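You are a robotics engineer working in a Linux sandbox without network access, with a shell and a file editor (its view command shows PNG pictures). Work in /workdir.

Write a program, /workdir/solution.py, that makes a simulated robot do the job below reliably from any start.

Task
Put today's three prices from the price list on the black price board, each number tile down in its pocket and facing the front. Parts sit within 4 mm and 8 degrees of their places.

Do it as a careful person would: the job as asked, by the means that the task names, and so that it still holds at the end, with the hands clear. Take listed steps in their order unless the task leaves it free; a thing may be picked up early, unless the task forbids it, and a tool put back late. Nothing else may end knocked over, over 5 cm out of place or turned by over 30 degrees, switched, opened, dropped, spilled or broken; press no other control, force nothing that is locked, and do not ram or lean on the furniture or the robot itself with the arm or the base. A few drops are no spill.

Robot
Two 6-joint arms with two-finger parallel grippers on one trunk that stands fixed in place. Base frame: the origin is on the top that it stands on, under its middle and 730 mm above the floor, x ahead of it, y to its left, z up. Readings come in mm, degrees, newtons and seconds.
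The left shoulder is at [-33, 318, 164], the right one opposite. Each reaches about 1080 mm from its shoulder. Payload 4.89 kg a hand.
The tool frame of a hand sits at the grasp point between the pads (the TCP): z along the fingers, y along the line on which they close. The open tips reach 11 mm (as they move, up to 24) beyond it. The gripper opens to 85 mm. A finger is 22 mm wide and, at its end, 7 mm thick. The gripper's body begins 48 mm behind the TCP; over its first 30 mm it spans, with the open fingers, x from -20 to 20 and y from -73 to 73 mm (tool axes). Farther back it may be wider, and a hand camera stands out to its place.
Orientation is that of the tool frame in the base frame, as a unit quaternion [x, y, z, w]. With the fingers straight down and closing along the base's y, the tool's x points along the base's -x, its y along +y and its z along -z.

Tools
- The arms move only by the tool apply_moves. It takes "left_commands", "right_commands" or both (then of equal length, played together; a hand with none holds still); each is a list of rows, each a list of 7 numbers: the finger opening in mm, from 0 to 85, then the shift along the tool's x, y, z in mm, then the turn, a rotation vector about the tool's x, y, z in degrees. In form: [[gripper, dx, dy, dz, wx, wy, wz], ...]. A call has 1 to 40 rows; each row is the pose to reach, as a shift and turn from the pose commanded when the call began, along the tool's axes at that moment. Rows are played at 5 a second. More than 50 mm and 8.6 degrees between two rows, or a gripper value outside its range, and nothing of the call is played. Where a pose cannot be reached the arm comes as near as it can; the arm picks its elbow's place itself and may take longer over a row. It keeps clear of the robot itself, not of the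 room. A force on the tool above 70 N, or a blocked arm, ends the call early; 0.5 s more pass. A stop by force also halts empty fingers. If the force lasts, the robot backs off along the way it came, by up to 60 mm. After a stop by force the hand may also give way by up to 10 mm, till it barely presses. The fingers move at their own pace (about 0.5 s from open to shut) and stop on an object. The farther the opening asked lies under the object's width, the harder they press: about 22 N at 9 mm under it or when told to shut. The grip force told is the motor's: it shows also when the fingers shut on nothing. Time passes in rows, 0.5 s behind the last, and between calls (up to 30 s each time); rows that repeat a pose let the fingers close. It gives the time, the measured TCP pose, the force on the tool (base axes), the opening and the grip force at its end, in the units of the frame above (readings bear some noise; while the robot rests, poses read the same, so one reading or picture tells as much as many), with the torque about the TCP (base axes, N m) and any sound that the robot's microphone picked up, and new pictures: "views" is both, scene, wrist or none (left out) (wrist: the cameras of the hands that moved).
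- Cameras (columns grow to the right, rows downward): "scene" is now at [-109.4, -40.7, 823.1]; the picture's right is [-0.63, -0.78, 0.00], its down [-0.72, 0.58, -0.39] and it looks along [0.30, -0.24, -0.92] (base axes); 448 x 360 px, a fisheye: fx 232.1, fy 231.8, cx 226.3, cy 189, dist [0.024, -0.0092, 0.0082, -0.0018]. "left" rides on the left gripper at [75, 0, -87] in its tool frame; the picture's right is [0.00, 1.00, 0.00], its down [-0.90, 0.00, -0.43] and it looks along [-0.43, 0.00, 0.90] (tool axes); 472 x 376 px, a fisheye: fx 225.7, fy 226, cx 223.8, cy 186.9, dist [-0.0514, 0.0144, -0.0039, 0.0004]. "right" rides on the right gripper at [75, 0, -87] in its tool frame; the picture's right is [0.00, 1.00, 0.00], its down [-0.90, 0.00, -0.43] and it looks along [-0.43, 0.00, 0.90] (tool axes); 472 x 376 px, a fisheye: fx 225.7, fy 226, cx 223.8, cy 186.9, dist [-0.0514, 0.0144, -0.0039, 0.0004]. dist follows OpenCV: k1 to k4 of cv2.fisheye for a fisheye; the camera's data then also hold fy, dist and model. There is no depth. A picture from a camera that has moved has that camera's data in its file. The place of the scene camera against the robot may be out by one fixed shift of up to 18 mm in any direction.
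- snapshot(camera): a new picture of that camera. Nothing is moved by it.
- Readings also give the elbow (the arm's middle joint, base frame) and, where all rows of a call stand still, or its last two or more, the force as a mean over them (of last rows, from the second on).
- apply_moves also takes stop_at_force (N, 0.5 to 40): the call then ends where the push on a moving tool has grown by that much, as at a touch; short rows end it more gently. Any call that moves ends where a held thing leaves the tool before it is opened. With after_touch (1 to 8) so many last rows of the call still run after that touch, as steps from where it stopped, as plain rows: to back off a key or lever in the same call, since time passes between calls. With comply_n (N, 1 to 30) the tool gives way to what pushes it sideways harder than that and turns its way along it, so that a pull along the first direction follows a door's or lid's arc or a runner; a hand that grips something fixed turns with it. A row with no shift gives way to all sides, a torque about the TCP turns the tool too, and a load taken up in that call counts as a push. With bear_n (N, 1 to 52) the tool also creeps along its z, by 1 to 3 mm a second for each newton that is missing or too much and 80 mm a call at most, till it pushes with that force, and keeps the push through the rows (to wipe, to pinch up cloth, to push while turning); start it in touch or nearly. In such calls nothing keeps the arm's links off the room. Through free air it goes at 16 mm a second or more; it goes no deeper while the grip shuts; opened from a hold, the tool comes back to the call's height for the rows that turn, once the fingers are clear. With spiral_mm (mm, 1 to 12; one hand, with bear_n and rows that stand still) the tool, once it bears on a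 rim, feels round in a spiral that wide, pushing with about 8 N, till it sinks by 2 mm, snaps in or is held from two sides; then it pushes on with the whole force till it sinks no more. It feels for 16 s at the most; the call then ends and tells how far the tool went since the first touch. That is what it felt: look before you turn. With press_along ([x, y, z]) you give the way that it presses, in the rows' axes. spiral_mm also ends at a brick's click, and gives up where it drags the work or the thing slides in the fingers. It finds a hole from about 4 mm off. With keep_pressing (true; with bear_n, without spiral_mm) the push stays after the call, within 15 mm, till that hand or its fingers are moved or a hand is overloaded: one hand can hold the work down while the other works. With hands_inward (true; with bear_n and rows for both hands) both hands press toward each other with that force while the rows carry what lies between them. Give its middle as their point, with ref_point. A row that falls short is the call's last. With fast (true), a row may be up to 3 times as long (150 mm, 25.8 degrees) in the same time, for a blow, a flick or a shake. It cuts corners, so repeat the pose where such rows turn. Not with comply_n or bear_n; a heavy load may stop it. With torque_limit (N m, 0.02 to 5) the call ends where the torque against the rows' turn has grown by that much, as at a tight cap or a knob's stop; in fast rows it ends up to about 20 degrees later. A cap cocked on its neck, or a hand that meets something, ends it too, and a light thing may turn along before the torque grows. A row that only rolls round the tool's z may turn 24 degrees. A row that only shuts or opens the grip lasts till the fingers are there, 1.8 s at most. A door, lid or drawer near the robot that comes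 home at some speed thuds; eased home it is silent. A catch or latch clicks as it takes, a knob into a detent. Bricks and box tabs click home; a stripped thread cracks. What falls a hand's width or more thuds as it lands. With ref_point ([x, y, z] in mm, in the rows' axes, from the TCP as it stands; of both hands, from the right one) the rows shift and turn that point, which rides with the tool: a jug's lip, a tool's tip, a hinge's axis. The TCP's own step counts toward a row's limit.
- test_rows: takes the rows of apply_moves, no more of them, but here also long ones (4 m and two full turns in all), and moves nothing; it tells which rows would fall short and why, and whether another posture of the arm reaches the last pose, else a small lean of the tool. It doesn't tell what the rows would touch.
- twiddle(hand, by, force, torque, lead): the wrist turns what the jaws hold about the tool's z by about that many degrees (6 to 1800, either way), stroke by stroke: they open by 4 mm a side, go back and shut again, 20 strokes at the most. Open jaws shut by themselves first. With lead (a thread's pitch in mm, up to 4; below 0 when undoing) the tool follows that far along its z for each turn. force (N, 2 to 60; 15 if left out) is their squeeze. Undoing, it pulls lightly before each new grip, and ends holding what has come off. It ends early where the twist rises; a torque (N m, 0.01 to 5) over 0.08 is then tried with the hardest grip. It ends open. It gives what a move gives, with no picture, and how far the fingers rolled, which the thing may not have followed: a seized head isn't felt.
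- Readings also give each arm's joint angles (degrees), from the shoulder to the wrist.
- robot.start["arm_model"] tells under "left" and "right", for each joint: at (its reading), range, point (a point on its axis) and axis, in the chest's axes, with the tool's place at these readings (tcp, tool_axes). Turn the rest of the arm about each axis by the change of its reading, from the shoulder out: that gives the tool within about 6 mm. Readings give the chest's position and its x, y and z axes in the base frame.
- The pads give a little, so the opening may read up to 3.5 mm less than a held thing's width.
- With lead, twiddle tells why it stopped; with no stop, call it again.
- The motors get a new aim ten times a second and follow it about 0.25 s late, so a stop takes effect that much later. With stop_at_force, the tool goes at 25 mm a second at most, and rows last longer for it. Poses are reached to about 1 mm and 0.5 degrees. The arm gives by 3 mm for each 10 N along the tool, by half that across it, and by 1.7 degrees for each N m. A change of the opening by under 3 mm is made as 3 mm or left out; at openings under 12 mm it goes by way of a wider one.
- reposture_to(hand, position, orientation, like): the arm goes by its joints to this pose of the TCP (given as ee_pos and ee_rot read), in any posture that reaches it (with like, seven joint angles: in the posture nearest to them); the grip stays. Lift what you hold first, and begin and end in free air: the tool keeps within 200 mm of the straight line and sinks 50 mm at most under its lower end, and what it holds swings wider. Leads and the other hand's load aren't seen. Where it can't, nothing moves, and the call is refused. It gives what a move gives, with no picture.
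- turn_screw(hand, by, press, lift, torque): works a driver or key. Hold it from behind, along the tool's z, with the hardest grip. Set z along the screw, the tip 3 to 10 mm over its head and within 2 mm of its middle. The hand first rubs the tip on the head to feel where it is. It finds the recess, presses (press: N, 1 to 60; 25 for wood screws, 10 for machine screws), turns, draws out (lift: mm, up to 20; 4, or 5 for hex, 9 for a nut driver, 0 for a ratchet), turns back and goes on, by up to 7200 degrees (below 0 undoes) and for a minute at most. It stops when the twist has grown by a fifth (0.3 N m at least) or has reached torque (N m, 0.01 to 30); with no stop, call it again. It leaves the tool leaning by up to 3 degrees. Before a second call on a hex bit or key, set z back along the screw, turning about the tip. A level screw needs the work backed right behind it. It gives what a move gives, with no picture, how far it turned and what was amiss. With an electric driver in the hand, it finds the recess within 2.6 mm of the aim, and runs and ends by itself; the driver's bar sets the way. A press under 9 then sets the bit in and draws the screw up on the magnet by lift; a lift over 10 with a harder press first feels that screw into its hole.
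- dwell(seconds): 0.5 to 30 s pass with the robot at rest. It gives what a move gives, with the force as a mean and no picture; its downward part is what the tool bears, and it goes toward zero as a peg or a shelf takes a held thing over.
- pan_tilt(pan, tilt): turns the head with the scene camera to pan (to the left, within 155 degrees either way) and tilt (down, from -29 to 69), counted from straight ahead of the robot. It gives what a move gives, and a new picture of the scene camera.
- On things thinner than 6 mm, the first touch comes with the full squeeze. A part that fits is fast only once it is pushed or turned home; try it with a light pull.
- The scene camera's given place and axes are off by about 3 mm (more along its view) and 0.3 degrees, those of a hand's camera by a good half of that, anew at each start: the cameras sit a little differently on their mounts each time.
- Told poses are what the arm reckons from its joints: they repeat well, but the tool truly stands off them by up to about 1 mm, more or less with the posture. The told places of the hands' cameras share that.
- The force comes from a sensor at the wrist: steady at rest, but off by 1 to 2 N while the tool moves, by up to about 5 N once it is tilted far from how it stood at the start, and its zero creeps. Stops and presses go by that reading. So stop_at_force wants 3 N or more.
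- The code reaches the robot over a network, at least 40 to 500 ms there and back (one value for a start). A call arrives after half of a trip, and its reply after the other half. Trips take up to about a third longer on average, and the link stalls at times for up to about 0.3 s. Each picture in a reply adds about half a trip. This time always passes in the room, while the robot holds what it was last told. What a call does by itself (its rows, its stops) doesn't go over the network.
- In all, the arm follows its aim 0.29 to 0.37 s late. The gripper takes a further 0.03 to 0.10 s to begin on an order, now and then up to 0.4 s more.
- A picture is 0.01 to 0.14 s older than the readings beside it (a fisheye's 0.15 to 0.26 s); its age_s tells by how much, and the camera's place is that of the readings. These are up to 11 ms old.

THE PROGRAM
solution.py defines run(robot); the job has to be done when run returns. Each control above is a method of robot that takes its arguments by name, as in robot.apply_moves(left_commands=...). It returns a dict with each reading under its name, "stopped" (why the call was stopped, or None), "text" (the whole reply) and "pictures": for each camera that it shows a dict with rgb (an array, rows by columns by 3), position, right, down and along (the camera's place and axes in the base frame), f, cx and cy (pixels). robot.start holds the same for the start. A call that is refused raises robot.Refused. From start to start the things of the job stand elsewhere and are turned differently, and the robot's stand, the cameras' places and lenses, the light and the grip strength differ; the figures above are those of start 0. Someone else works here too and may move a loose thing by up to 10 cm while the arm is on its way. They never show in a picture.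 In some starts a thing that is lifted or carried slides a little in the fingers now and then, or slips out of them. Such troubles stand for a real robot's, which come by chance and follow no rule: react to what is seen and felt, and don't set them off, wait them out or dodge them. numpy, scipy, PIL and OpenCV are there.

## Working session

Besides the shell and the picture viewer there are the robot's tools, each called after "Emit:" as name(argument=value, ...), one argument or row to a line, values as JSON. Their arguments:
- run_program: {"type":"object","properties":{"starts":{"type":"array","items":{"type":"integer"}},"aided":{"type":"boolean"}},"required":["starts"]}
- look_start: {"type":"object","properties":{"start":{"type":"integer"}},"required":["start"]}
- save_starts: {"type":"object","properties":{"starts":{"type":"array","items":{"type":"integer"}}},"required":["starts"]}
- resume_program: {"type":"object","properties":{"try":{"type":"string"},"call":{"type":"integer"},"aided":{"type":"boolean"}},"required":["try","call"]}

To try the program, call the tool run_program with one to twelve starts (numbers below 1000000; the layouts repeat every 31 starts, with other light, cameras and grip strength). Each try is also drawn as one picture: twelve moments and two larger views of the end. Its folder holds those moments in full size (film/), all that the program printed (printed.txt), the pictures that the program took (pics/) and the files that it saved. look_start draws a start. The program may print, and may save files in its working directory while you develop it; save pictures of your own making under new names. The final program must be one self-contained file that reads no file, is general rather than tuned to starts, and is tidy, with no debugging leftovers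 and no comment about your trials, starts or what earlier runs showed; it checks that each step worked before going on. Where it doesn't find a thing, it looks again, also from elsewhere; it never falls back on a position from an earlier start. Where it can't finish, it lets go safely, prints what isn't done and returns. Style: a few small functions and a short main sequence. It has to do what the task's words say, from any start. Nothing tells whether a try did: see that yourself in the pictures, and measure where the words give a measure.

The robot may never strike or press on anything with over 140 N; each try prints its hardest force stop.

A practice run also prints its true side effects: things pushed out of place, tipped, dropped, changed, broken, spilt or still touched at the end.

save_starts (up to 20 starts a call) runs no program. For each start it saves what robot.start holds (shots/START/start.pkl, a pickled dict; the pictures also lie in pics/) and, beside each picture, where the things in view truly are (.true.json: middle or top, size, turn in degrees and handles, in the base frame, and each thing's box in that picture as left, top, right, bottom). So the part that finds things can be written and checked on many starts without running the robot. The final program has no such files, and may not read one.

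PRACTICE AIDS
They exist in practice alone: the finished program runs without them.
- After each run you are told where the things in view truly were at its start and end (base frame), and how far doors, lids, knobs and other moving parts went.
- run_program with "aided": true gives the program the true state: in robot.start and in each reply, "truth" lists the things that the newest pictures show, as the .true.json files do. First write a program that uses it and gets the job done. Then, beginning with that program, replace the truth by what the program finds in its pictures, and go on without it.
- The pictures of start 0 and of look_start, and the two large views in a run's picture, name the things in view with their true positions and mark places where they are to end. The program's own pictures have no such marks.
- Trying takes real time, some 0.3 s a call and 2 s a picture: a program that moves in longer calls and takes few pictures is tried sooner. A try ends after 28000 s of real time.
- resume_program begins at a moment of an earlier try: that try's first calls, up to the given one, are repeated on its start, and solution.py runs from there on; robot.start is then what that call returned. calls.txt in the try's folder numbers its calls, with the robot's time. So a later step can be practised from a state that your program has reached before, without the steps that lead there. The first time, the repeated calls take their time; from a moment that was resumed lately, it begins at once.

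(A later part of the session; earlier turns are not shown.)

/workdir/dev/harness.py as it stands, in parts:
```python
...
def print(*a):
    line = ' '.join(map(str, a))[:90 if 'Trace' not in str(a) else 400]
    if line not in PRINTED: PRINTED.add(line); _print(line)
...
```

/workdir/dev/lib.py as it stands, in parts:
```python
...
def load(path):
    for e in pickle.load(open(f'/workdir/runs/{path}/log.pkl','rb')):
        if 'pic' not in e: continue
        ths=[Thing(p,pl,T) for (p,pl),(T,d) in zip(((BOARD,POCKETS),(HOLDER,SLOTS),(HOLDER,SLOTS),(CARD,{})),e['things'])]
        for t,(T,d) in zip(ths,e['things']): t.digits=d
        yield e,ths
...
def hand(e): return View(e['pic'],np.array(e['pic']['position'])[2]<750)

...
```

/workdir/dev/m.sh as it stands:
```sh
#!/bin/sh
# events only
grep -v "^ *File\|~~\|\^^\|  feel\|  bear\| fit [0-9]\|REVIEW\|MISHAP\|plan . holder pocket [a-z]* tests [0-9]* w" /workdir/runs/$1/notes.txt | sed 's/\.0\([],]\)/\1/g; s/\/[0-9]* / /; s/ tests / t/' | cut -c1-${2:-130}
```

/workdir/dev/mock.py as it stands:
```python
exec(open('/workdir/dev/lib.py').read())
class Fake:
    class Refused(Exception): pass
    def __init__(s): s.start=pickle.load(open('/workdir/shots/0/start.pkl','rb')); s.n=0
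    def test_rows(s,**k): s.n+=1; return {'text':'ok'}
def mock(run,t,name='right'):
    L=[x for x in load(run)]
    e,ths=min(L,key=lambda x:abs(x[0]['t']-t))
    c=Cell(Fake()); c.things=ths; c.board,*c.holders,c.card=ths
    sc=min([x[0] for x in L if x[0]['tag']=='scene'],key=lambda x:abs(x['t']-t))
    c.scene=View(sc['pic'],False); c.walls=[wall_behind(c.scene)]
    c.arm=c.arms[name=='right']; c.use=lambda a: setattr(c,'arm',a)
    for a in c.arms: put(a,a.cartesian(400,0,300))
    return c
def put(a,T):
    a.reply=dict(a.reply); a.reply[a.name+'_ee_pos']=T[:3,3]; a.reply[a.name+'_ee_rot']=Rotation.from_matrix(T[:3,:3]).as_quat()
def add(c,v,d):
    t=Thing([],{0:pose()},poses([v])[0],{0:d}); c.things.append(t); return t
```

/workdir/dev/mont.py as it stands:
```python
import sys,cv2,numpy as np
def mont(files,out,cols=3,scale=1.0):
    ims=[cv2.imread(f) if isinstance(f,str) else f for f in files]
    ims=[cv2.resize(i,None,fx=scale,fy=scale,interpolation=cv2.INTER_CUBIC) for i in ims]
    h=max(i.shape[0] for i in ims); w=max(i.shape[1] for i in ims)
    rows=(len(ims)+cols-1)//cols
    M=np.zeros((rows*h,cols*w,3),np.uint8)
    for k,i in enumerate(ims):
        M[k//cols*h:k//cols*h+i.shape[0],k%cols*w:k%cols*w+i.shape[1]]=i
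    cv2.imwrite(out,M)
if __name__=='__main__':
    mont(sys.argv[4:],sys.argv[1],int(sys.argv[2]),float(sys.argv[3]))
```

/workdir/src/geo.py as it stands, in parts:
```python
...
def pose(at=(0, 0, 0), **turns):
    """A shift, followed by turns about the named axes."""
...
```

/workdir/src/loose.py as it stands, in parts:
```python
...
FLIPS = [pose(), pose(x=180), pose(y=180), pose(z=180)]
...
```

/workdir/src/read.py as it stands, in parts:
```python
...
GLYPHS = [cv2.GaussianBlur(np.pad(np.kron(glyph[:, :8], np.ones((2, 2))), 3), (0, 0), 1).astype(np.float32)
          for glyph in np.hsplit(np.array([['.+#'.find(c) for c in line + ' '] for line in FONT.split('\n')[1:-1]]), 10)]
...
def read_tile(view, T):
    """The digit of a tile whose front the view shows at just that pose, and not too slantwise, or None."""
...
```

```bash
cd /workdir && cat src/job.py; cat dev/harness.py dev/drop.py dev/k.sh
```

```text
# ---------------------------------------------------------------- handling tiles

STUCK = -1


def leave(cell, grasp):
    """Opens the fingers and draws the hand back."""
    cell.arm.grip(grasp.opening)
    cell.arm.move(backed(cell.arm.tool(), HOVER), step=15)


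def take_hold(cell, thing, key, grasp):
    """Looks at the tile from just above it, feels down, with the fingers wide if there is room, and shuts them."""
    arm = cell.arm
    arm.opening = grasp.opening
    cell.go(backed(thing.place(key) @ grasp.T, HOVER))
    if thing.parts and not cell.refit(arm.view(), thing) and not thing.reviewed:
        raise Mishap
    goal = thing.place(key) @ grasp.T
    cell.forget(thing, key)
    narrow, wide = (arm.room(cell.boxes(), [goal, backed(goal, 35)], hand_shape(grasp.opening + more)) for more in (0, 12))
    arm.opening += 12 if wide >= min(narrow, 3) else 0
    if arm.move(backed(goal, 38)) and arm.feel(goal, 4) < 5:
        arm.grip(max(grasp.width - 10, 0), holding=True)
    if abs(arm.reading('opening') - grasp.width) > 4:
        leave(cell, grasp)
        raise Mishap(goal)


def pick(cell, thing, key, grasp, lift):
    take_hold(cell, thing, key, grasp)
    cell.arm.move(*[thing.place(key) @ T for T in lift], step=12)


def insert(cell, grasp, pocket):
    """Feels the held tile down into the pocket and lets go; tells whether it went in."""
    arm, goal = cell.arm, cell.board.place(pocket) @ grasp.T
    for spiral in (4, 8):
        cell.go(raised(goal, HOVER), grasp.load)
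        arm.move(raised(goal, 30), step=15)
        touch = arm.feel(raised(goal, -2), 2) - 2
        arm.play([arm.tool()] * 5, bear_n=8, press_along=(-arm.tool()[2, :3]).tolist(),
                 **({'spiral_mm': spiral} if touch > 8 else {}))
        left = (arm.tool() - goal)[2, 3]
        if left < 8 or touch - left > 10:
            leave(cell, grasp)
            cell.board.digits[pocket] = None
            return True
        arm.move(raised(arm.tool(), HOVER - left), step=12)
    return False


def set_down(cell, grasp, target, digit):
    """Feels the held tile down onto the table, lets go and looks how it has come to rest."""
    goal = target @ grasp.T
    cell.go(raised(goal, HOVER), grasp.load)
    cell.arm.move(raised(goal, 22), step=15)
    cell.arm.feel(raised(goal, -12), 2)
    leave(cell, grasp)
    find_tile(cell, target, digit)


def put_aside(cell, grasp, digit):
    """Sets the held tile down anywhere on the bare table."""
    for stances in STANCES:
        for target in islice(table_targets(cell, stances, cell.arm.tool()[:3, 3], grasp), 10):
            if can_put(cell.arm, cell.boxes(), [cell.arm.tool()], grasp, target):
                return set_down(cell, grasp, target, digit)
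    raise Unfinished('there is no place to set a tile down')


def draw_out(cell, holder):
    """Draws a holder that stands too near an arm's base a little way out, by one of its tiles."""
    base = min((arm.base for arm in cell.arms), key=lambda base: norm(holder.T[:3, 3] - base))
    away = (holder.T[:3, 3] - base) / norm(holder.T[:3, 3] - base)
    shifts = [pose(40 * pose(z=turn)[:3, :3] @ away) for turn in (0, 25, -25, 50, -50)]
    outline = surface(holder.boxes(), 10)
    shift = next((T for T in shifts if distance(cell.boxes(holder), apply(T, outline)).min() > 5), None)
    for arm in cell.arms_for(holder.T[:3, 3]) if shift is not None and not holder.drawn else ():
        for key in sorted(holder.digits, key=norm):
            tile, boxes = holder.place(key), cell.boxes(holder) + holder.boxes(key)
            for grasp in grasps(arm, boxes, [tile], [0])[:4]:
                if grasp.room(arm, cell.boxes(holder), shift @ tile) > 3 and way_out(arm, boxes, tile, grasp):
                    digit = holder.digits[key]
                    take_hold(cell, holder, key, grasp)
                    arm.feel(shift @ arm.tool(), 3)
                    holder.digits[key] = digit
                    holder.T, holder.drawn = arm.tool() @ inv(holder.places[key] @ grasp.T), True
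                    return leave(cell, grasp)
    raise Unfinished('a tile is out of reach')


def drag(cell, tile):
    """Presses the fingertips on a loose tile and drags it toward free space; tells whether it could."""
    plan = plan_drag(cell, tile)
    if plan:
        arm, (touch, shift) = cell.arm, plan
        arm.grip(FINGERTIPS)
        cell.go(backed(touch, HOVER))
        arm.move(backed(touch, 38))
        arm.feel(backed(touch, -8), 3)
        arm.play(arm.path([arm.tool(), shift @ arm.tool()], 4), bear_n=6, press_along=(-arm.tool()[2, :3]).tolist())
        cell.things.remove(tile)
        cell.drags_left -= 1
        arm.move(backed(arm.tool(), HOVER), step=15)
        find_tile(cell, shift @ tile.T)
    return bool(plan)


def advance(cell, pocket, digit):
    """Moves the tile for a pocket one step on: into the pocket if it can, else into a better stance on the table."""
    if not cell.sources(digit):
        raise Unfinished(f'there is no tile with a {digit}')
    thing, key = cell.sources(digit)[0]
    tile, shown = thing.place(key), thing.digits[key]
    ready = shown == digit and upright(tile)
    if ready and (plan := plan_move(cell, thing, key, cell.board.place(pocket))):
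        pick(cell, thing, key, *plan[:2])
        return insert(cell, plan[0], pocket) or put_aside(cell, plan[0], digit)
    near = BETWEEN_ARMS if ready and thing not in cell.holders else tile[:3, 3]
    for stances in STANCES:
        if plan := plan_move(cell, thing, key, aside=partial(table_targets, cell, stances, near)):
            pick(cell, thing, key, *plan[:2])
            return set_down(cell, plan[0], plan[2], shown)
    if thing in cell.holders:
        draw_out(cell, thing)
    elif not (cell.drags_left and drag(cell, thing)):
        thing.digits[key] = STUCK


def let_go(cell):
    """Lowers a tile that is still held onto what lies below it, and opens the fingers."""
    arm = cell.arm
    if arm and arm.holding:
        with suppress(Mishap):
            while arm.feel(raised(arm.tool(), -80), 4) < 2:
                pass
        arm.grip(max(arm.reading('opening') + 13, NARROW))
        arm.move(backed(arm.tool(), HOVER), step=15)
        return True
    return False


def fill(cell, pocket, digit):
    """Brings a tile with the digit into the pocket, and follows what slips or is moved on the way."""
    for _ in range(12):
        if pocket in cell.board.digits:
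            return
        try:
            advance(cell, pocket, digit)
        except Mishap as mishap:
            cell.review()
            if mishap.args:
                find_tile(cell, *mishap.args)
    raise Unfinished(f'a {digit} would not go into its pocket')


def check(cell, prices):
    """Reads the newly set tiles; one that does not show right counts as loose again."""
    board, filled = cell.board, list(cell.board.digits)
    unread = [pocket for pocket in filled if board.digits[pocket] is None]
    if unread:
        cell.read_tiles(board, unread)
    for pocket in filled:
        if board.digits.get(pocket) != prices[pocket]:
            board.digits.pop(pocket, None)
            find_tile(cell, board.place(pocket))


def attempt(cell, step, *arguments):
    """Runs a step. If it cannot be finished, says why and frees the hand, so that other steps may go on."""
    try:
        step(cell, *arguments)
    except Unfinished as reason:
        print('Setback:', reason)
        if let_go(cell):
            attempt(cell, find_tile, cell.arm.tool())


def take_stock(cell):
    """Places the pockets for each hand, reads the holders, and looks again at tiles that are lying about."""
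    for arm, holder in zip(cell.arms, sorted(cell.holders, key=lambda holder: -holder.T[1, 3])):
        attempt(cell, Cell.calibrate, arm)
        attempt(cell, Cell.read_holder, holder)
    for tile in [thing for thing in cell.things if not thing.parts]:
        cell.things.remove(tile)
        attempt(cell, find_tile, tile.T)


def fill_board(cell, prices):
    for row in range(3):
        wanted = [(pocket, digit) for pocket, digit in prices.items() if pocket[0] == row]
        for pocket, digit in sorted(wanted, key=lambda pair: cell.remoteness(pair[1])):
            attempt(cell, fill, pocket, digit)
        attempt(cell, check, prices)


def set_prices(cell):
    cell.survey()
    take_stock(cell)
    prices = cell.read_prices()
    for _ in range(2):
        fill_board(cell, prices)
        if cell.board.digits == prices:
            return
        cell.review()
        take_stock(cell)
    fill_board(cell, prices)
    if wrong := [pocket for pocket in prices if cell.board.digits.get(pocket) != prices[pocket]]:
        raise Unfinished(f'these pockets (row from the front, place from the right) are not right: {wrong}')


def run(robot):
    cell = Cell(robot)
    try:
        set_prices(cell)
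    except (Unfinished, robot.Refused) as reason:
        print('The prices are not all set:', reason)
        let_go(cell)
    attempt(cell, Cell.use, None)


# ======== development harness
import pickle, time, traceback
LOG = []; CELL = []; T0 = time.time()
def fmt(x):
    if isinstance(x, np.ndarray) and x.shape == (4, 4): return str(vector(x).round(1).tolist())
    if isinstance(x, (np.ndarray, np.floating, float)): return str(np.round(x, 2).tolist())
    return str(x)
def now(): return max(a.reply['t'] for a in CELL[0].arms) if CELL else 0
def note(*a): open('notes.txt', 'a').write(f'{now():.0f}/{time.process_time():.0f} ' + ' '.join(map(fmt, a)) + '\n')
def xyz(T): return np.r_[T[:2, 3], np.degrees(np.arctan2(T[1, 0], T[0, 0]))].round(1)
def kind(t): return 'board' if t.parts is BOARD else 'holder' if t.parts is HOLDER else 'card' if t.parts is CARD else 'tile'
def keep(tag, view, **more):
    LOG.append(dict(tag=tag, t=now(), pic=view.camera, things=[(t.T.copy(), dict(t.digits)) for t in CELL[0].things], **more))
def wrap(owner, name):
    def deco(f):
        old = owner[name] if isinstance(owner, dict) else getattr(owner, name)
        new = lambda *a, **k: f(old, *a, **k)
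        owner.__setitem__(name, new) if isinstance(owner, dict) else setattr(owner, name, new)
    return deco
G = globals(); COUNT = {'test': 0}
@wrap(Cell, '__init__')
def _(old, c, r): old(c, r); CELL.append(c)
@wrap(G, 'fit')
def _(old, v, t, o):
    b = t.T
    if v.on_hand: keep(kind(t), v)
    s = old(v, t, o)
    if v.on_hand: note('fit', len(LOG) - 1, kind(t), s, xyz(t.T), 'd', xyz(t.T) - xyz(b))
    return s
@wrap(Cell, 'survey')
def _(old, c): old(c); note('survey', [xyz(t.T).tolist() for t in c.things])
@wrap(Cell, 'calibrate')
def _(old, c, a): old(c, a); note('calib', c.arm.name, c.arm.camera_error, xyz(c.board.T))
@wrap(Cell, 'review')
def _(old, c): old(c); keep('scene', c.scene); note('REVIEW', [xyz(t.T).tolist() for t in c.things])
@wrap(Cell, 'read_tiles')
def _(old, c, t, ks): r = old(c, t, ks); note('read', kind(t), r, ''.join(str(t.digits.get(k, '-'))[0] for k in t.places)); return r
@wrap(Cell, 'read_prices')
def _(old, c): r = old(c); note('prices', ''.join(str(r[k]) for k in POCKETS)[::-1]); return r
@wrap(Arm, 'reaches')
def _(old, a, s): COUNT['test'] += 1; return old(a, s)
@wrap(Arm, 'play')
def _(old, a, p, **k):
    r = old(a, p, **k)
    if 'bear_n' in k: note('  bear', k.get('spiral_mm'), (a.tool() - p[-1])[:3, 3], a.reading('opening'), str(a.reply['stopped'])[:40])
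    elif k: note('  feel', (a.tool() - p[-1])[:3, 3], a.reading('opening'), str(a.reply['stopped'])[:20])
    elif not r or apart(a.tool(), p[-1]) > 4: note('  SHORT', a.name, p[-1], a.tool(), a.reading('opening'), a.reply['stopped'])
    return r
@wrap(G, 'plan_move')
def _(old, c, t, k, pocket=None, aside=None):
    n = COUNT['test']; r = old(c, t, k, pocket, aside)
    note('plan', t.digits[k], kind(t), 'pocket' if pocket is not None else f'STANCE{[s is aside.args[1] for s in STANCES].index(True)}', c.arm and c.arm.name, 'tests', COUNT['test'] - n,
         *(('w', r[0].opening - 13, 'slant', round(slant(t.place(k) @ r[0].T)), 'area', r[0].area, 'lift', len(r[1]), 'to', r[2][:3, 3].round()) if r else ('NONE',)))
    return r
@wrap(G, 'best_tile')
def _(old, c, views, near):
    r = old(c, views, near); note('FIT_TILE', len(LOG), len(views), near.round(), r[0][:3, 3].round(), abs(r[0][2, :3]), round(r[1]))
    for v in views: keep('ring', v, near=near, T=r[0])
    return r
@wrap(G, 'turned_right')
def _(old, c, T, *v): r = old(c, T, *v); note('  turned', r[0][2, :3], r[1]); return r
@wrap(G, 'advance')
def _(old, c, p, d):
    try: return old(c, p, d)
    except Mishap as m: note('MISHAP', *[T[:3, 3].round() for T in m.args]); raise
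@wrap(G, 'attempt')
def _(old, c, step, *a):
    def noted(c, *a):
        try: step(c, *a)
        except Unfinished as e: note('SETBACK', e); raise
    old(c, noted, *a)
PRINTED = set(); _print = print
def print(*a):
    line = ' '.join(map(str, a))[:90 if 'Trace' not in str(a) else 400]
    if line not in PRINTED: PRINTED.add(line); _print(line)
@wrap(G, 'drag')
def _(old, c, t): T = t.T; r = old(c, t); note('DRAG', T[:3, 3].round(), r); return r
@wrap(G, 'new_white')
def _(old, c): r = old(c); note('NEW_WHITE', r); return r
@wrap(G, 'run')
def _(old, robot):
    try: old(robot); note('END', COUNT); print('end', round(now()), round(time.time() - T0))
    except Exception: note(traceback.format_exc()); print(traceback.format_exc()[-300:])
    finally: pickle.dump(LOG, open('log.pkl', 'wb'))

RNG = np.random.default_rng(); DROP = dict(p=.25, n=0, most=2)
TRUTH = []
@wrap(Arm, 'play')
def _(old, a, p, **k):
    if a.holding and not k and len(p) > 3 and norm((p[-1] - p[0])[:2, 3]) > 20 and DROP['n'] < DROP['most'] and RNG.random() < DROP['p']:
        i = RNG.integers(2, len(p) - 1); DROP['n'] += 1
        rows = a.rows(p[:i + 1]); key = next(iter(rows))
        for r in rows[key][-1:]: r[0] = a.reading('opening') + 12
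        a.reply = a.robot.apply_moves(**rows)
        note('DROP', a.name, p[i - 1][:3, 3].round())
        a.opening = max(a.opening, NARROW); a.holding = False
        raise Mishap(a.tool())
    return old(a, p, **k)
@wrap(Arm, 'view')
def _(old, a):
    r = a.robot.snapshot(camera=a.name); picture = r['pictures'][a.name]
    t = r.get('truth', []); TRUTH[:] = [t['things'] if isinstance(t, dict) else t] + TRUTH[:4]
    return View({**picture, 'position': picture['position'] + a.tool()[:3, :3] @ a.camera_error})
@wrap(G, 'best_tile')
def _(old, ev, boxes, near):
    r = old(ev, boxes, near)
    known = np.array([t.place(k)[:3, 3] for t in CELL[0].things for k in t.digits])
    odd = {(t['name'][7:-5], *t['centre'], t['yaw'], t['tilt']) for ts in TRUTH for t in ts if t['name'].endswith('tile') and norm(known - t['centre'], axis=1).min() > 5}
    note('  TRUE', odd); LOG[-1]['odd'] = odd
    return r
#!/bin/sh
# compact events
/workdir/dev/m.sh $1 200 | grep -v "survey\|calib\|prices\|read holder True\|read board True [-0-9]*$\|END\|SHORT.*None$\|STANCE[01] .* NONE" | sed 's/FIT_TILE/FIT/; s/\(-\?[0-9]\.[0-9]\)[0-9]/\1/g; s/, / /g; s/ lift [12] to//; s/ area [0-9]*//; s/plan //' | awk '/TRUE|turned/{$1=""; printf " %s", $0; next}{printf "\n%s", $0}' | cut -c1-${2:-170}; echo
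```

```bash
cd /workdir && ls; ls dev; cat dev/m.sh; cat dev/lib.py; ls -d tries/* 2>/dev/null | tail -30
```

```text
build.sh
dev
pics
runs
shots
solution.py
src
start0
view
H.py
base.py
cam.py
digits.pkl
drop.py
e1.py
glyphs.npy
harness.py
k.sh
lib.py
m.sh
mock.py
mont.py
n.sh
out.png
p1.py
p2.py
p3.py
p4.py
p5.py
paint.pkl
prof.py
showreach.py
truth.py
v1.py
v10.py
v11.py
v12.py
v2.py
v3.py
v4.py
v5.py
v6.py
v7.py
v8.py
v9.py
w1.py
w10.py
w11.py
w12.py
w13.py
w14.py
w15.py
w2.py
w3.py
w4.py
w5.py
w6.py
w7.py
w8.py
w9.py
x1.py
#!/bin/sh
# events only
grep -v "^ *File\|~~\|\^^\|  feel\|  bear\| fit [0-9]\|REVIEW\|MISHAP\|plan . holder pocket [a-z]* tests [0-9]* w" /workdir/runs/$1/notes.txt | sed 's/\.0\([],]\)/\1/g; s/\/[0-9]* / /; s/ tests / t/' | cut -c1-${2:-130}
from copy import copy
import sys,pickle,time,glob,os
sys.path.insert(0,'/workdir/dev')
for f in ('geo','things','view','read','arm','cell','loose','plan'): exec(compile(open(f'/workdir/src/{f}.py').read(),f,'exec'))
from H import H
from mont import mont
PAL=np.array([[0,140,0],[30,90,170],[255,255,255],[0,0,0],[0,230,230],[128,128,128]],np.uint8)
def raw(view,P):
    c=view.camera; import cam
    return cam.project(c,P)
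def draw(view,boxes,scale=2,col=(255,0,255),im=None):
    if im is None: im=cv2.resize(view.camera['rgb'][...,::-1].copy(),None,fx=scale,fy=scale,interpolation=cv2.INTER_CUBIC)
    for T,h,p in boxes:
        for ax in range(3):
            for s1 in (-1,1):
                for s2 in (-1,1):
                    P=np.zeros((9,3)); P[:,ax]=np.linspace(-1,1,9); P[:,(ax+1)%3]=s1; P[:,(ax+2)%3]=s2
                    P=apply(T,P*h)
                    q,_=view.expects(boxes,P); vis=norm(q-view.eye,axis=1)>norm(P-view.eye,axis=1)-1.5
                    uv=(raw(view,P)+.5)*scale-.5
                    for k in range(8):
                        if vis[k] and vis[k+1]: cv2.line(im,tuple(int(x) for x in (uv[k]*16)),tuple(int(x) for x in (uv[k+1]*16)),col,1,cv2.LINE_AA,4)
    return im
def xyz(T): return np.r_[T[:2,3],np.degrees(np.arctan2(T[1,0],T[0,0]))].round(1)
def load(path):
    for e in pickle.load(open(f'/workdir/runs/{path}/log.pkl','rb')):
        if 'pic' not in e: continue
        ths=[Thing(p,pl,T) for (p,pl),(T,d) in zip(((BOARD,POCKETS),(HOLDER,SLOTS),(HOLDER,SLOTS),(CARD,{})),e['things'])]
        for t,(T,d) in zip(ths,e['things']): t.digits=d
        yield e,ths
def rest(ths,t): return [b for o in ths if o is not t for b in o.boxes()]
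def hand(e): return View(e['pic'],np.array(e['pic']['position'])[2]<750)

def paintim(v): return PAL[np.argmax(v.paints[...,:5],-1)]
```

```bash
cd /workdir && dev/k.sh 022_start210 200 | head -80; echo ------; dev/k.sh 022_start197 200 | head -80
```

```text
99 7 holder pocket right t47 NONE
99 7 holder STANCE0 right t3 w 5.0 slant 0 [210 -720 25]
128 DROP right [271 -650 122]
169 FIT 18 5 [258 -668 15] [286 -693 2] [1 0 0] 1435  TRUE {('seven' 286 -692 3 168 90)}  turned [-1 0 0] 7
169 7 tile STANCE0 right t9 w 32.0 slant 45 [405 -720 25]
220 FIT 23 5 [405 -720 15] [405 -720 25] [0 0 1] 626  TRUE {('seven' 405 -720 25 -89 0)}  turned [-0 -0 1] 7
220 7 tile pocket right t31 w 5.0 slant 30 [187 -358 33]
254 DROP right [267 -367 170]
300 FIT 29 5 [248 -358 71] [133 -329 16] [0 1 0] 461  TRUE {('seven' 136 -328 16 -62 90)}
356 FIT 34 5 [133 -329 15] [135 -329 16] [0 1 0] 553  TRUE {('seven' 136 -328 16 -62 90)}  turned [0 -1 0] 7
500 7 tile STANCE2 left t2 NONE
863 FIT 39 5 [115 -294 15] [144 -312 2] [1 0 0] 1380  TRUE {('seven' 145 -312 3 48 90)}  turned [1 0 -0] None
863 DRAG [135 -329 16] True
956 None tile STANCE2 left t282 NONE
1398 FIT 44 5 [124 -278 15] [127 -278 2] [1 0 0] 1431  TRUE {('seven' 126 -277 3 48 90)}  turned [1 0 0] None
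1398 DRAG [144 -312 2] True
1457 None tile STANCE2 right t248 w 50.0 slant 30 [225 225 2]
1578 FIT 49 5 [225 225 15] [225 226 2] [1 0 0] 1413  TRUE {('seven' 225 225 3 46 90)}  turned [1 0 -0] None
1578 None tile STANCE0 left t15 w 32.0 slant 45 [375 285 25]
1633 FIT 54 5 [375 285 15] [375 285 25] [0 0 1] 641  TRUE {('seven' 375 285 25 134 0)}  turned [-0 0 1] 7
1633 7 tile pocket left t3 w 5.0 slant 0 [187 -358 33]
1710 8 holder pocket right t47 NONE
1710 8 holder STANCE0 right t3 w 5.0 slant 0 [240 -720 25]
1764 FIT 60 5 [240 -720 15] [240 -719 25] [0 0 1] 642  TRUE {('eight' 240 -719 25 -90 0)}  turned [-0 -0 1] 8
1764 8 tile pocket right t46 NONE
1764 8 tile STANCE0 right t16 w 5.0 slant 15 [345 210 25]
1870 FIT 65 5 [345 210 15] [345 210 25] [0 0 1] 556  TRUE {('eight' 345 210 25 45 0)}  turned [0 -0 1] 8
1870 8 tile pocket left t3 w 5.0 slant 0 [188 -318 33]
1933 5 holder pocket right t53 NONE
1933 5 holder STANCE0 right t3 w 5.0 slant 0 [510 -585 25]
1988 FIT 71 5 [510 -585 15] [511 -586 25] [0 0 1] 554  TRUE {('five' 510 -585 25 -45 0)}  turned [-0 0 1] 5
1988 5 tile pocket right t32 NONE
1988 5 tile STANCE0 right t18 w 5.0 slant 30 [435 150 25]
2089 FIT 77 5 [426 141 15] [436 150 25] [0 0 1] 552  TRUE {('five' 435 150 25 45 0)}  turned [0 -0 1] 5
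2089 5 tile pocket left t35 w 5.0 slant 30 [187 -398 33]
2164 9 holder pocket right t36 NONE
2164 9 holder STANCE0 right t7 w 5.0 slant 15 [225 -720 25]
2223 FIT 83 5 [225 -720 15] [225 -719 25] [0 0 1] 629  TRUE {('nine' 225 -719 25 -90 0)}  turned [0 0 1] 9
2223 9 tile pocket right t15 w 5.0 slant 15 [238 -319 69]

------

176 7 holder pocket left t28 NONE
253 7 holder STANCE2 left t2 NONE
295 7 holder pocket left t29 NONE
376 7 holder STANCE2 left t2 NONE
376 SETBACK a tile is out of reach
396 8 holder pocket left t38 NONE
405 8 holder STANCE0 right t14 w 5.0 slant 15 [390 -525 25]
455 FIT 26 5 [390 -525 15] [392 -525 25] [0 0 1] 696  TRUE {('eight' 391 -526 25 135 0)}  turned [0 -0 1] 8
455 8 tile pocket right t3 w 5.0 slant 0 [88 -118 33]
483 DROP right [342 -254 170]
526 FIT 32 5 [320 -227 15] [315 -236 2] [1 0 0] 1315  TRUE {('eight' 315 -236 3 -159 90)}  turned [1 0 0] None
563 None tile STANCE2 right t5 w 50.0 slant 0 [435 -315 2]
627 FIT 37 4 [435 -315 15] [435 -314 2] [1 0 0] 1456  TRUE {('eight' 315 -236 3 -159 90) ('eight' 434 -315 3 179 90)}  turned [1 0 0] None
640 None tile STANCE0 right t16 w 32.0 slant 45 [435 -465 25]
686 FIT 41 4 [435 -465 15] [436 -465 25] [0 0 1] 584  TRUE {('eight' 434 -315 3 179 90) ('eight' 435 -465 25 -45 180)}  turned [-0 0 -1] 8
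700 8 tile STANCE2 right t0 NONE
735 FIT 45 4 [476 -465 15] [465 -443 2] [1 0 0] 1461  TRUE {('eight' 463 -443 3 -42 90) ('eight' 435 -465 25 -45 180)}  turned [1 0 0] None
735 DRAG [436 -465 25] True
735 None tile STANCE0 right t7 w 32.0 slant 45 [375 -525 25]
785 FIT 49 5 [375 -525 15] [375 -524 25] [0 0 1] 623  TRUE {('eight' 374 -525 25 0 0)}  turned [0 0 1] 8
785 8 tile pocket right t3 w 5.0 slant 0 [88 -118 33]
878 None holder STANCE0 right t37 w 32.0 slant 30 [330 -600 25]
932 FIT 56 5 [330 -600 15] [330 -599 25] [0 0 1] 564  TRUE {('nine' 329 -599 25 -135 0)}  turned [-0 -0 1] 9
932 9 tile pocket right t3 w 5.0 slant 0 [138 -118 69]
1175 DROP left [198 -49 210]
1210 FIT 67 5 [197 -88 107] [205 35 108] [0 1 0] 295  TRUE {('zero' 204 33 110 86 90)}
1231 FIT 72 5 [205 35 107] [206 33 115] [0 1 0] 398  TRUE {('zero' 204 33 110 86 90)}  turned [-0 -1 -0] 1
1244 SETBACK there is no tile with a 0
1452 FIT 101 5 [206 33 107] [206 34 108] [0 1 0] 353  TRUE {('zero' 204 33 110 86 90)}  turned [-0 -1 -0] None
1488 None tile STANCE1 left t4 w 50.0 slant 0 [390 375 16]
1546 FIT 106 5 [390 375 15] [390 374 16] [0 1 0] 617  TRUE {('zero' 388 375 16 -92 90)}  turned [-0 -1 -0] 0
1581 7 holder pocket left t6 NONE
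1589 7 holder STANCE0 right t23 w 5.0 slant 30 [435 -450 25]
1642 FIT 112 4 [435 -450 15] [438 -452 25] [0 0 1] 553  TRUE {('seven' 243 -362 32 -64 0) ('seven' 436 -452 25 135 0)}  turned [-0 -0 1] 7
1642 7 tile pocket right t3 w 5.0 slant 0 [88 -158 33]
1698 0 tile STANCE0 left t8 w 5.0 slant 45 [465 435 25]
1739 FIT 116 4 [465 435 15] [465 434 25] [0 0 1] 585  TRUE {('zero' 465 434 25 -135 0) ('zero' 388 375 16 -92 90)}  turned [-0 0 1] 0
1739 0 tile pocket left t12 NONE
1739 0 tile STANCE0 left t3 w 5.0 slant 0 [375 330 25]
1812 FIT 120 5 [375 330 15] [374 329 25] [0 0 1] 455  TRUE {('zero' 374 329 25 -180 0)}  turned [0 0 1] 0
1812 0 tile pocket left t3 w 5.0 slant 0 [188 -198 105]
```

```bash
cd /workdir && dev/k.sh 022_start210 200 | tail -n +40 | cut -c1-120; echo -----; head -20 runs/022_start210/notes.txt | cut -c1-200; echo; head -12 runs/022_start197/notes.txt | cut -c1-200; ls runs/022_start210; ls runs | tail -40
```

```text
2223 9 tile pocket right t15 w 5.0 slant 15 [238 -319 69]

-----
18/8 survey [[181.5, -385.3, -0.1], [251.2, 29.6, 27.8], [301.9, -558.7, 2.4], [487.1, -191.4, -3.7]]
34/8 fit 0 board 0.82 [189.2, -398.9, -0.0] d [7.7, -13.6, 0.1]
43/9 fit 1 board 0.83 [185.3, -397.8, 0.0] d [-3.9, 1.1, 0.0]
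47/9 fit 2 board 0.82 [186.6, -400.2, -0.1] d [1.3, -2.4, -0.1]
47/9 fit 3 board 0.82 [189.2, -399.0, -0.0] d [2.6, 1.2, 0.1]
47/9 fit 4 board 0.83 [185.2, -397.7, -0.1] d [-4.0, 1.3, -0.1]
47/10 fit 5 board 0.83 [186.6, -400.5, -0.1] d [1.4, -2.8, 0.0]
47/10 calib left [-1.98, -0.58, 0.0] [187.2, -398.4, -0.1]
54/10 fit 6 holder 0.91 [253.5, 17.0, 26.9] d [2.3, -12.6, -0.9]
58/11 fit 7 holder 0.93 [253.7, 16.9, 27.8] d [0.2, -0.1, 0.9]
58/11 read holder True -43321000
73/11 fit 8 board 0.82 [187.5, -398.4, -0.3] d [0.3, 0.0, -0.2]
77/11 fit 9 board 0.84 [187.5, -397.7, -0.3] d [0.0, 0.7, 0.0]
82/12 fit 10 board 0.8 [186.7, -398.9, -0.3] d [-0.8, -1.2, 0.0]
82/12 fit 11 board 0.82 [187.1, -398.4, -0.4] d [0.4, 0.5, -0.1]
82/12 fit 12 board 0.83 [187.5, -397.4, -0.3] d [0.4, 1.0, 0.1]
82/12 fit 13 board 0.8 [186.8, -398.9, -0.2] d [-0.7, -1.5, 0.1]
82/12 calib right [0.0, -0.51, 0.0] [187.2, -398.4, -0.3]
94/13 fit 14 holder 0.83 [304.5, -570.2, 1.4] d [2.6, -11.5, -1.0]
94/13 read holder True --9876655

13/6 survey [[94.0, -207.9, 2.0], [236.1, -372.3, 26.4], [83.4, 211.1, -8.4], [352.0, -10.4, 10.7]]
28/7 fit 0 board 0.79 [89.9, -199.8, 0.1] d [-4.1, 8.1, -1.9]
32/7 fit 1 board 0.75 [89.1, -196.3, 0.0] d [-0.8, 3.5, -0.1]
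36/8 fit 2 board 0.78 [86.4, -197.4, 0.1] d [-2.7, -1.1, 0.1]
41/8 fit 3 board 0.79 [86.6, -199.7, -0.2] d [0.2, -2.3, -0.3]
41/8 fit 4 board 0.79 [89.6, -199.1, -0.1] d [3.0, 0.6, 0.1]
41/9 fit 5 board 0.75 [89.5, -196.1, 0.2] d [-0.1, 3.0, 0.3]
41/9 fit 6 board 0.78 [86.4, -197.0, 0.1] d [-3.1, -0.9, -0.1]
41/9 fit 7 board 0.79 [86.7, -199.7, -0.2] d [0.3, -2.7, -0.3]
41/9 calib left [-1.77, -1.22, 0.0] [88.0, -197.9, 0.0]
52/10 fit 8 holder 0.9 [83.2, 218.8, -9.3] d [-0.2, 7.7, -0.9]
56/10 fit 9 holder 0.92 [85.3, 218.6, -9.3] d [2.1, -0.2, 0.0]
calls.txt
film
film.png
log.pkl
notes.txt
pics
printed.txt
solution.py
019_start113
019_start127
019_start143
019_start99
020_start157
020_start158
020_start159
020_start160
020_start161
020_start162
020_start163
020_start164
020_start167
020_start168
020_start169
020_start170
021_start171
021_start172
021_start173
021_start174
021_start175
021_start176
021_start178
021_start180
021_start181
021_start182
021_start183
021_start185
022_start186
022_start187
022_start188
022_start195
022_start196
022_start197
022_start198
022_start205
022_start208
022_start210
022_start212
022_start215
```

```bash
cd /workdir && cat runs/022_start210/printed.txt | cut -c1-300; tail -3 runs/022_start210/calls.txt | cut -c1-200; wc -l runs/022_start210/calls.txt; tail -5 runs/022_start210/notes.txt; for d in runs/02[012]*; do echo $d $(wc -l < $d/calls.txt) $(tail -1 $d/printed.txt | cut -c1-80); done
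```

```text
end 2563 4763
5270 2556.8 s apply_moves
5271 2561.7 s apply_moves
5272 2563.4 s apply_moves
5272 runs/022_start210/calls.txt
2522/316   feel [0.13, 0.28, 0.01] 30.1 None
2538/317   feel [-0.11, -0.22, 13.81] 4.8 stopped in row 12 (r
2545/317   bear 4 [-0.8, -1.5, -11.8] 4.8 stopped in row 5 (right hand): it sank a
2552/317 read board True 57800910542
2563/317 END {'test': 4715}
runs/020_start157 412 end 546 806
runs/020_start158 557 end 745 1071
runs/020_start159 516 end 670 974
runs/020_start160 469 end 664 936
runs/020_start161 511 end 646 954
runs/020_start162 446 end 702 1007
runs/020_start163 348 end 614 862
runs/020_start164 544 end 862 1186
runs/020_start167 405 end 630 874
runs/020_start168 345 end 583 825
runs/020_start169 396 end 668 889
runs/020_start170 307 end 531 707
runs/021_start171 358 end 671 926
runs/021_start172 860 end 1138 1617
runs/021_start173 632 end 903 1311
runs/021_start174 1263 end 1611 2252
runs/021_start175 833 end 1143 1612
runs/021_start176 324 end 506 721
runs/021_start178 485 end 780 1174
runs/021_start180 1072 end 1361 1939
runs/021_start181 702 end 1183 1690
runs/021_start182 680 end 1026 1520
runs/021_start183 465 end 842 1220
runs/021_start185 1015 end 1684 2114
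runs/022_start186 679 end 863 1094
runs/022_start187 691 end 1100 1313
runs/022_start188 582 end 914 1117
runs/022_start195 510 end 850 1038
runs/022_start196 1375 end 2104 2346
runs/022_start197 1671 end 1886 2443
runs/022_start198 450 end 745 928
runs/022_start205 969 end 1526 1849
runs/022_start208 784 end 992 1278
runs/022_start210 5272 end 2563 4763
runs/022_start212 866 end 1109 1447
runs/022_start215 5649 end 2347 4883
```

```bash
cd /workdir && cat dev/w13.py; echo ------; cat dev/w15.py; ls runs/020_start157/pics | head -12; cat runs/020_start157/pics/$(ls runs/020_start157/pics | grep json | sed -n 8p); echo; dev/k.sh 022_start215 170
```

```text
exec(open('/workdir/dev/mock.py').read())
out=[]
PR=dict(zip(POCKETS,map(int,'24501900875'[::-1]))); LAY=[dict(zip(SLOTS,s)) for s in ('--9876655','-43321000')]
for run in sorted(glob.glob('/workdir/runs/'+sys.argv[1])):
    for e,ths in load(os.path.basename(run)):
        if e['tag']!='holder' and e['tag']!='board': continue
        v=hand(e)
        if e['tag']=='holder':
            t=min(ths[1:3],key=lambda t:norm(t.T[:3,3]-v.eye))
            if fit(v,t,rest(ths,t))<.7: continue
            lay=LAY[int(t.T[1,3]>-100)]; todo=[(k,int(lay[k])) for k in t.digits if lay[k]!='-']
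        else: t=ths[0]; todo=[(k,PR[k]) for k in t.digits]
        for k,d in todo:
            front=t.place(k)@pose((-2.5,0,7.5)); to=apply(inv(front),v.eye[None])[0]; dist=norm(to); to/=dist
            if -to[0]<.2: continue
            face=v.face(front,np.arange(15,-16,-1.),np.arange(21,-22,-1.)); out.append((-to[0],abs(to[1]),dist,d,-1 if (r:=digit_in(1-face[...,1]/face[...,0],.87)) is None else r))
np.save(sys.argv[2],out)
------
exec(open('/workdir/dev/mock.py').read())
import json,re
PR=dict(zip(POCKETS,map(int,'24501900875'[::-1]))); CT=np.array([[0,1,0],[-.903,0,-.43],[-.43,0,.903]]); out=[]
for run in sorted(glob.glob('/workdir/runs/02[012]*')):
    calls={int(l.split()[0]):float(l.split()[1]) for l in open(run+'/calls.txt') if l[0].isdigit()}
    pics=sorted((calls.get(int(os.path.basename(p).split('_')[0]),0),p) for p in glob.glob(run+'/pics/*_[lr]*.png'))
    err={}; last=''
    for l in open(run+'/notes.txt'):
        w=l.split()
        if len(w)>2 and w[1]=='calib':
            a,b=re.findall(r'\[.*?\]',l); err[w[2]]=np.array(eval(a)); b=eval(b); B=pose((b[0],b[1],0),z=b[2])
        if 'read board' in l:
            t=float(w[0].split('/')[0]); tp,p=[x for x in pics if x[0]<=t+.6][-1]
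            c=json.load(open(p[:-4]+'.json')); c['rgb']=cv2.imread(p)[...,::-1]
            R=np.array([c[k] for k in ('right','down','along')]).T@CT
            v=View(dict(c,position=c['position']+R@err['left' if 'left' in p else 'right']))
            for (k,T),ch,old in zip(POCKETS.items(),w[-1],last or '-'*11):
                if ch=='-' or old!='-': continue
                front=B@T@pose((-2.5,0,7.5)); d=(front[:3,3]-v.eye)@front[:3,:3]; d/=norm(d)
                if d[0]<.31 or abs(d[1])>.75: continue
                face=v.face(front,np.arange(19,-20,-1.),np.arange(25,-26,-1.)); m=cv2.matchTemplate(1-face[...,1]/face[...,0],GLYPHS[PR[k]],cv2.TM_CCOEFF_NORMED)
                r,cc=np.unravel_index(m.argmax(),m.shape); out.append((int(run[-3:]),PR[k],d[0],8.5-cc,8.5-r,m.max(),m[6:12,6:12].max(),m[7:11,7:11].max()))
            last=w[-1]
a=np.array(out); print(len(a)); print('dy',np.unique(a[:,3],return_counts=True)); print('dz',np.unique(a[:,4],return_counts=True))
print('fail +-2.5',(a[:,6]<.87).sum(),'+-1.5',(a[:,7]<.87).sum(),'free',(a[:,5]<.87).sum()); np.set_printoptions(suppress=True); print(a[a[:,6]<.88].round(2)[:24])
000_left.json
000_left.png
000_right.json
000_right.png
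000_scene.json
000_scene.png
009_scene.json
009_scene.png
015_left.json
015_left.png
018_left.json
018_left.png
{"position": [301.1, -310.5, 276.7], "right": [-0.998, -0.0626, -0.0028], "down": [-0.0577, 0.9018, 0.4281], "along": [-0.0243, 0.4275, -0.9037], "f": 225.7, "cx": 223.8, "cy": 186.9, "fy": 226.0, "dist": [-0.0514, 0.0144, -0.0039, 0.0004], "model": "fisheye", "age_s": 0.203}

120 7 holder pocket right t36 NONE
120 7 holder STANCE0 right t13 w 5.0 slant 15 [390 -555 25]
176 FIT 20 5 [390 -555 15] [389 -554 25] [0 0 1] 609  TRUE {('seven' 390 -555 25 135 0)}  turned [0 0 1] 7
176 7 tile pocket right t9 w 5.0 slant 15 [237 -307 33]
219 8 holder pocket right t36 NONE
219 8 holder STANCE0 right t7 w 5.0 slant 15 [255 -675 25]
270 FIT 26 5 [255 -675 15] [255 -677 19] [0 0 1] 596  TRUE {('eight' 255 -677 25 -90 0)}  turned [0 0 1] 8
270 8 tile pocket right t3 w 5.0 slant 0 [237 -267 33]
311 5 holder pocket right t44 NONE
311 5 holder STANCE0 right t3 w 5.0 slant 0 [390 -555 25]
360 FIT 32 5 [390 -555 15] [389 -555 25] [0 0 1] 607  TRUE {('five' 390 -555 25 -45 0) ('eight' 237 -265 38 -90 8)}  turned [-0 0 1] 5
360 5 tile pocket right t36 NONE
360 5 tile STANCE0 right t3 w 5.0 slant 0 [360 60 25]
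397 DROP right [385 31 290]
433 FIT 38 5 [360 60 15] [359 65 2] [1 0 0] 1409  TRUE {('eight' 237 -265 38 -90 8) ('five' 358 64 3 43 90)}  turned [-1 0 0] 5
460 5 tile STANCE2 left t20 w 32.0 slant 0 [525 210 2]
505 FIT 43 5 [525 210 15] [525 209 2] [1 0 0] 1412  TRUE {('eight' 237 -265 38 -90 8) ('five' 524 210 3 90 90)}  turned [-1 0 0] 5
505 5 tile STANCE0 left t3 w 32.0 slant 45 [390 180 25]
559 FIT 48 5 [390 180 15] [389 181 25] [0 0 1] 556  TRUE {('eight' 237 -265 38 -90 8) ('five' 389 180 25 90 0)}  turned [0 0 1] 5
559 5 tile pocket left t3 w 5.0 slant 0 [237 -347 33]
627 None holder STANCE0 right t44 w 32.0 slant 30 [255 -675 25]
705 FIT 55 5 [178 -463 33] [171 -464 27] [0 0 1] 374  TRUE {('eight' 237 -265 38 -90 8) ('nine' 170 -464 32 -87 0)}  turned [-0 0 1] None
802 None tile STANCE2 left t2 NONE
1141 DRAG [171 -464 27] False
1528 None holder STANCE0 right t28 w 32.0 slant 15 [420 -495 25]
1573 FIT 61 5 [420 -495 15] [420 -495 25] [0 0 1] 566  TRUE {('eight' 237 -265 38 -90 8) ('six' 421 -496 25 -133 0)}  turned [-0 -0 1] 6
1573 SETBACK there is no tile with a 9
2025 FIT 95 5 [171 -464 33] [171 -463 28] [0 0 1] 467  TRUE {('nine' 171 -464 32 -87 0) ('eight' 237 -265 38 -90 8)}  turned [0 0 1] None
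2089 FIT 100 5 [420 -495 15] [422 -495 25] [0 0 1] 548  TRUE {('eight' 237 -265 38 -90 8) ('six' 421 -496 25 -133 0)}  turned [-0 0 -1] 9
2089 9 tile STANCE1 right t14 w 5.0 slant 45 [465 -660 16]
2148 FIT 105 5 [465 -660 15] [464 -660 16] [0 1 0] 548  TRUE {('eight' 237 -265 38 -90 8) ('six' 465 -660 16 90 90)}  turned [0 1 -0] 9
2148 9 tile STANCE0 right t3 w 5.0 slant 45 [360 -660 25]
2174 DROP right [384 -669 111]
2216 FIT 111 5 [379 -671 15] [392 -718 2] [1 0 0] 1320  TRUE {('six' 394 -718 3 42 90) ('eight' 237 -265 38 -90 8)}  turned [-1 0 0] 6
2216 None tile STANCE0 right t53 w 32.0 slant 45 [255 -675 25]
2284 FIT 116 5 [255 -675 15] [255 -673 19] [0 0 1] 595  TRUE {('eight' 237 -265 38 -90 8) ('nine' 255 -673 25 -180 0) ('six' 287 -550 32 -89 0)}  turned [-0 0 1] 9
2284 9 tile pocket right t3 w 5.0 slant 0 [286 -267 69]
```

```bash
cd /workdir && cat runs/02[012]*/notes.txt | grep -B1 "  bear" | grep -v "^--" | awk '/feel/{gsub(/[][,]/,""); t=$5; next} /bear/{gsub(/[][,]/,""); print $3, int(t-2+100.5)-100, int(t-2+$6+100.5)-100}' | sort | uniq -c | sort -k2,2 -k3,3n -k4,4n
```

```text
      1 4 9 9
      1 4 10 -3
      2 4 11 -2
      3 4 11 -1
      3 4 11 0
      1 4 12 -2
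     13 4 12 -1
     81 4 12 0
      5 4 12 1
      7 4 13 -1
     84 4 13 0
     15 4 13 1
      1 4 14 -1
     20 4 14 0
      6 4 14 1
      3 4 14 2
      3 4 15 1
      4 4 15 2
      1 4 15 3
      1 4 16 2
      4 4 16 3
      3 4 16 4
      1 4 17 3
      8 4 17 4
      1 4 17 5
      1 4 18 5
      1 4 20 19
      1 4 33 19
      1 8 20 19
      1 8 21 9
      6 None -1 -1
      4 None 0 -1
     79 None 0 0
      6 None 1 0
     10 None 1 1
      1 None 2 0
      5 None 3 3
      2 None 4 3
      3 None 4 4
      2 None 5 5
      1 None 6 -3
      1 None 6 0
      1 None 6 3
      1 None 6 6
      1 None 8 3
      1 None 8 8
      1 None 9 9
      1 None 10 10
      1 None 16 12
```

```bash
cd /workdir && cat dev/mock.py; cat dev/w7.py; cat > dev/y1.py <<'E'
exec(open('/workdir/dev/mock.py').read())
L=[e for e in pickle.load(open('/workdir/runs/022_start215/log.pkl','rb'))]
ims=[]
for e in L[100:105]:
    v=hand(e); T=e['T']; row=[]
    for f in FLIPS:
        front=T@f@pose((-2.5,0,7.5)); d=(front[:3,3]-v.eye)@front[:3,:3]; d/=norm(d)
        face=v.face(front,np.arange(15,-16,-1.),np.arange(21,-22,-1.)); ink=1-face[...,1]/face[...,0]
        s=[cv2.matchTemplate(ink,g,cv2.TM_CCOEFF_NORMED).max() for g in GLYPHS]
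        print(e['tag'],(T@f)[2,:3].round(1),d.round(2),int(np.argmax(s)),round(max(s),2),read_tile(v,T@f))
        row.append(cv2.resize(np.clip(face[...,::-1]*110,0,255).astype(np.uint8),None,fx=4,fy=4))
    ims.append(np.vstack(row))
cv2.imwrite('dev/out.png',np.hstack(ims))
E
OMP_NUM_THREADS=1 python dev/y1.py
```

```text
exec(open('/workdir/dev/lib.py').read())
class Fake:
    class Refused(Exception): pass
    def __init__(s): s.start=pickle.load(open('/workdir/shots/0/start.pkl','rb')); s.n=0
    def test_rows(s,**k): s.n+=1; return {'text':'ok'}
def mock(run,t,name='right'):
    L=[x for x in load(run)]
    e,ths=min(L,key=lambda x:abs(x[0]['t']-t))
    c=Cell(Fake()); c.things=ths; c.board,*c.holders,c.card=ths
    sc=min([x[0] for x in L if x[0]['tag']=='scene'],key=lambda x:abs(x['t']-t))
    c.scene=View(sc['pic'],False); c.walls=[wall_behind(c.scene)]
    c.arm=c.arms[name=='right']; c.use=lambda a: setattr(c,'arm',a)
    for a in c.arms: put(a,a.cartesian(400,0,300))
    return c
def put(a,T):
    a.reply=dict(a.reply); a.reply[a.name+'_ee_pos']=T[:3,3]; a.reply[a.name+'_ee_rot']=Rotation.from_matrix(T[:3,:3]).as_quat()
def add(c,v,d):
    t=Thing([],{0:pose()},poses([v])[0],{0:d}); c.things.append(t); return t
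exec(open('/workdir/dev/mock.py').read())
import itertools
for run in sys.argv[1:]:
    L=list(load(run)); i=0; c=Cell(Fake())
    while i<len(L):
        if L[i][0]['tag']!='ring': i+=1; continue
        j=i
        while j<len(L) and L[j][0]['tag']=='ring' and L[j][0]['t']==L[i][0]['t']: j+=1
        e,ths=L[j-1]; c.things=ths+[Thing([],{0:pose()},T,d) for T,d in e['things'][4:]]; c.board=ths[0]
        c.walls=[box((ths[0].T[0,3]+520,0,500),(100,3000,1000),WHITE)]
        odd=e.get('odd',()); old=e['T'][:3,3]
        if e['near'][2]>16 or norm((old-e['near'])[:2])>4:
            t=time.time(); T,a=best_tile(c,[hand(x[0]) for x in L[i:j]],e['near'])
            tr=min(odd,key=lambda o:norm(np.array(o[1:4])-T[:3,3])) if odd else None
            print(run[-3:],i,'err',tr and (T[:3,3]-tr[1:4]).round().tolist(),'old',tr and round(norm(old-tr[1:4])),'tilt',round(np.degrees(np.arccos(min(1,abs(T[2,2]))))),tr and tr[5],'area',round(a),f'{time.time()-t:.0f}s',flush=True)
        i=j
ring [-0.  0.  1.] [-0.45 -0.43 -0.78] 6 0.43 None
ring [-0.  0. -1.] [-0.43  0.41  0.81] 8 0.9 None
ring [-0.  0. -1.] [ 0.41 -0.41  0.81] 9 0.89 9
ring [ 0. -0.  1.] [ 0.43  0.44 -0.79] 8 0.68 None
ring [-0.  0.  1.] [ 0.57 -0.19 -0.8 ] 0 0.4 None
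ring [-0.  0. -1.] [0.54 0.18 0.83] 3 0.37 None
ring [-0.  0. -1.] [-0.55 -0.17  0.82] 4 0.25 None
ring [ 0. -0.  1.] [-0.58  0.18 -0.79] 7 0.37 None
ring [-0.  0.  1.] [-0.1  -0.07 -0.99] 6 0.2 None
ring [-0.  0. -1.] [-0.09  0.07  0.99] 7 0.26 None
ring [-0.  0. -1.] [ 0.07 -0.07  1.  ] 8 0.79 None
ring [ 0. -0.  1.] [ 0.07  0.07 -0.99] 8 0.67 None
ring [-0.  0.  1.] [ 0.13 -0.6  -0.79] 9 0.34 None
ring [-0.  0. -1.] [0.12 0.57 0.81] 1 0.32 None
ring [-0.  0. -1.] [-0.14 -0.57  0.81] 4 0.35 None
ring [ 0. -0.  1.] [-0.15  0.59 -0.79] 8 0.45 None
ring [-0.  0.  1.] [ 0.43  0.43 -0.79] 2 0.38 None
ring [-0.  0. -1.] [ 0.41 -0.41  0.81] 5 0.26 None
ring [-0.  0. -1.] [-0.43  0.41  0.81] 3 0.16 None
ring [ 0. -0.  1.] [-0.45 -0.43 -0.79] 9 0.42 None
```

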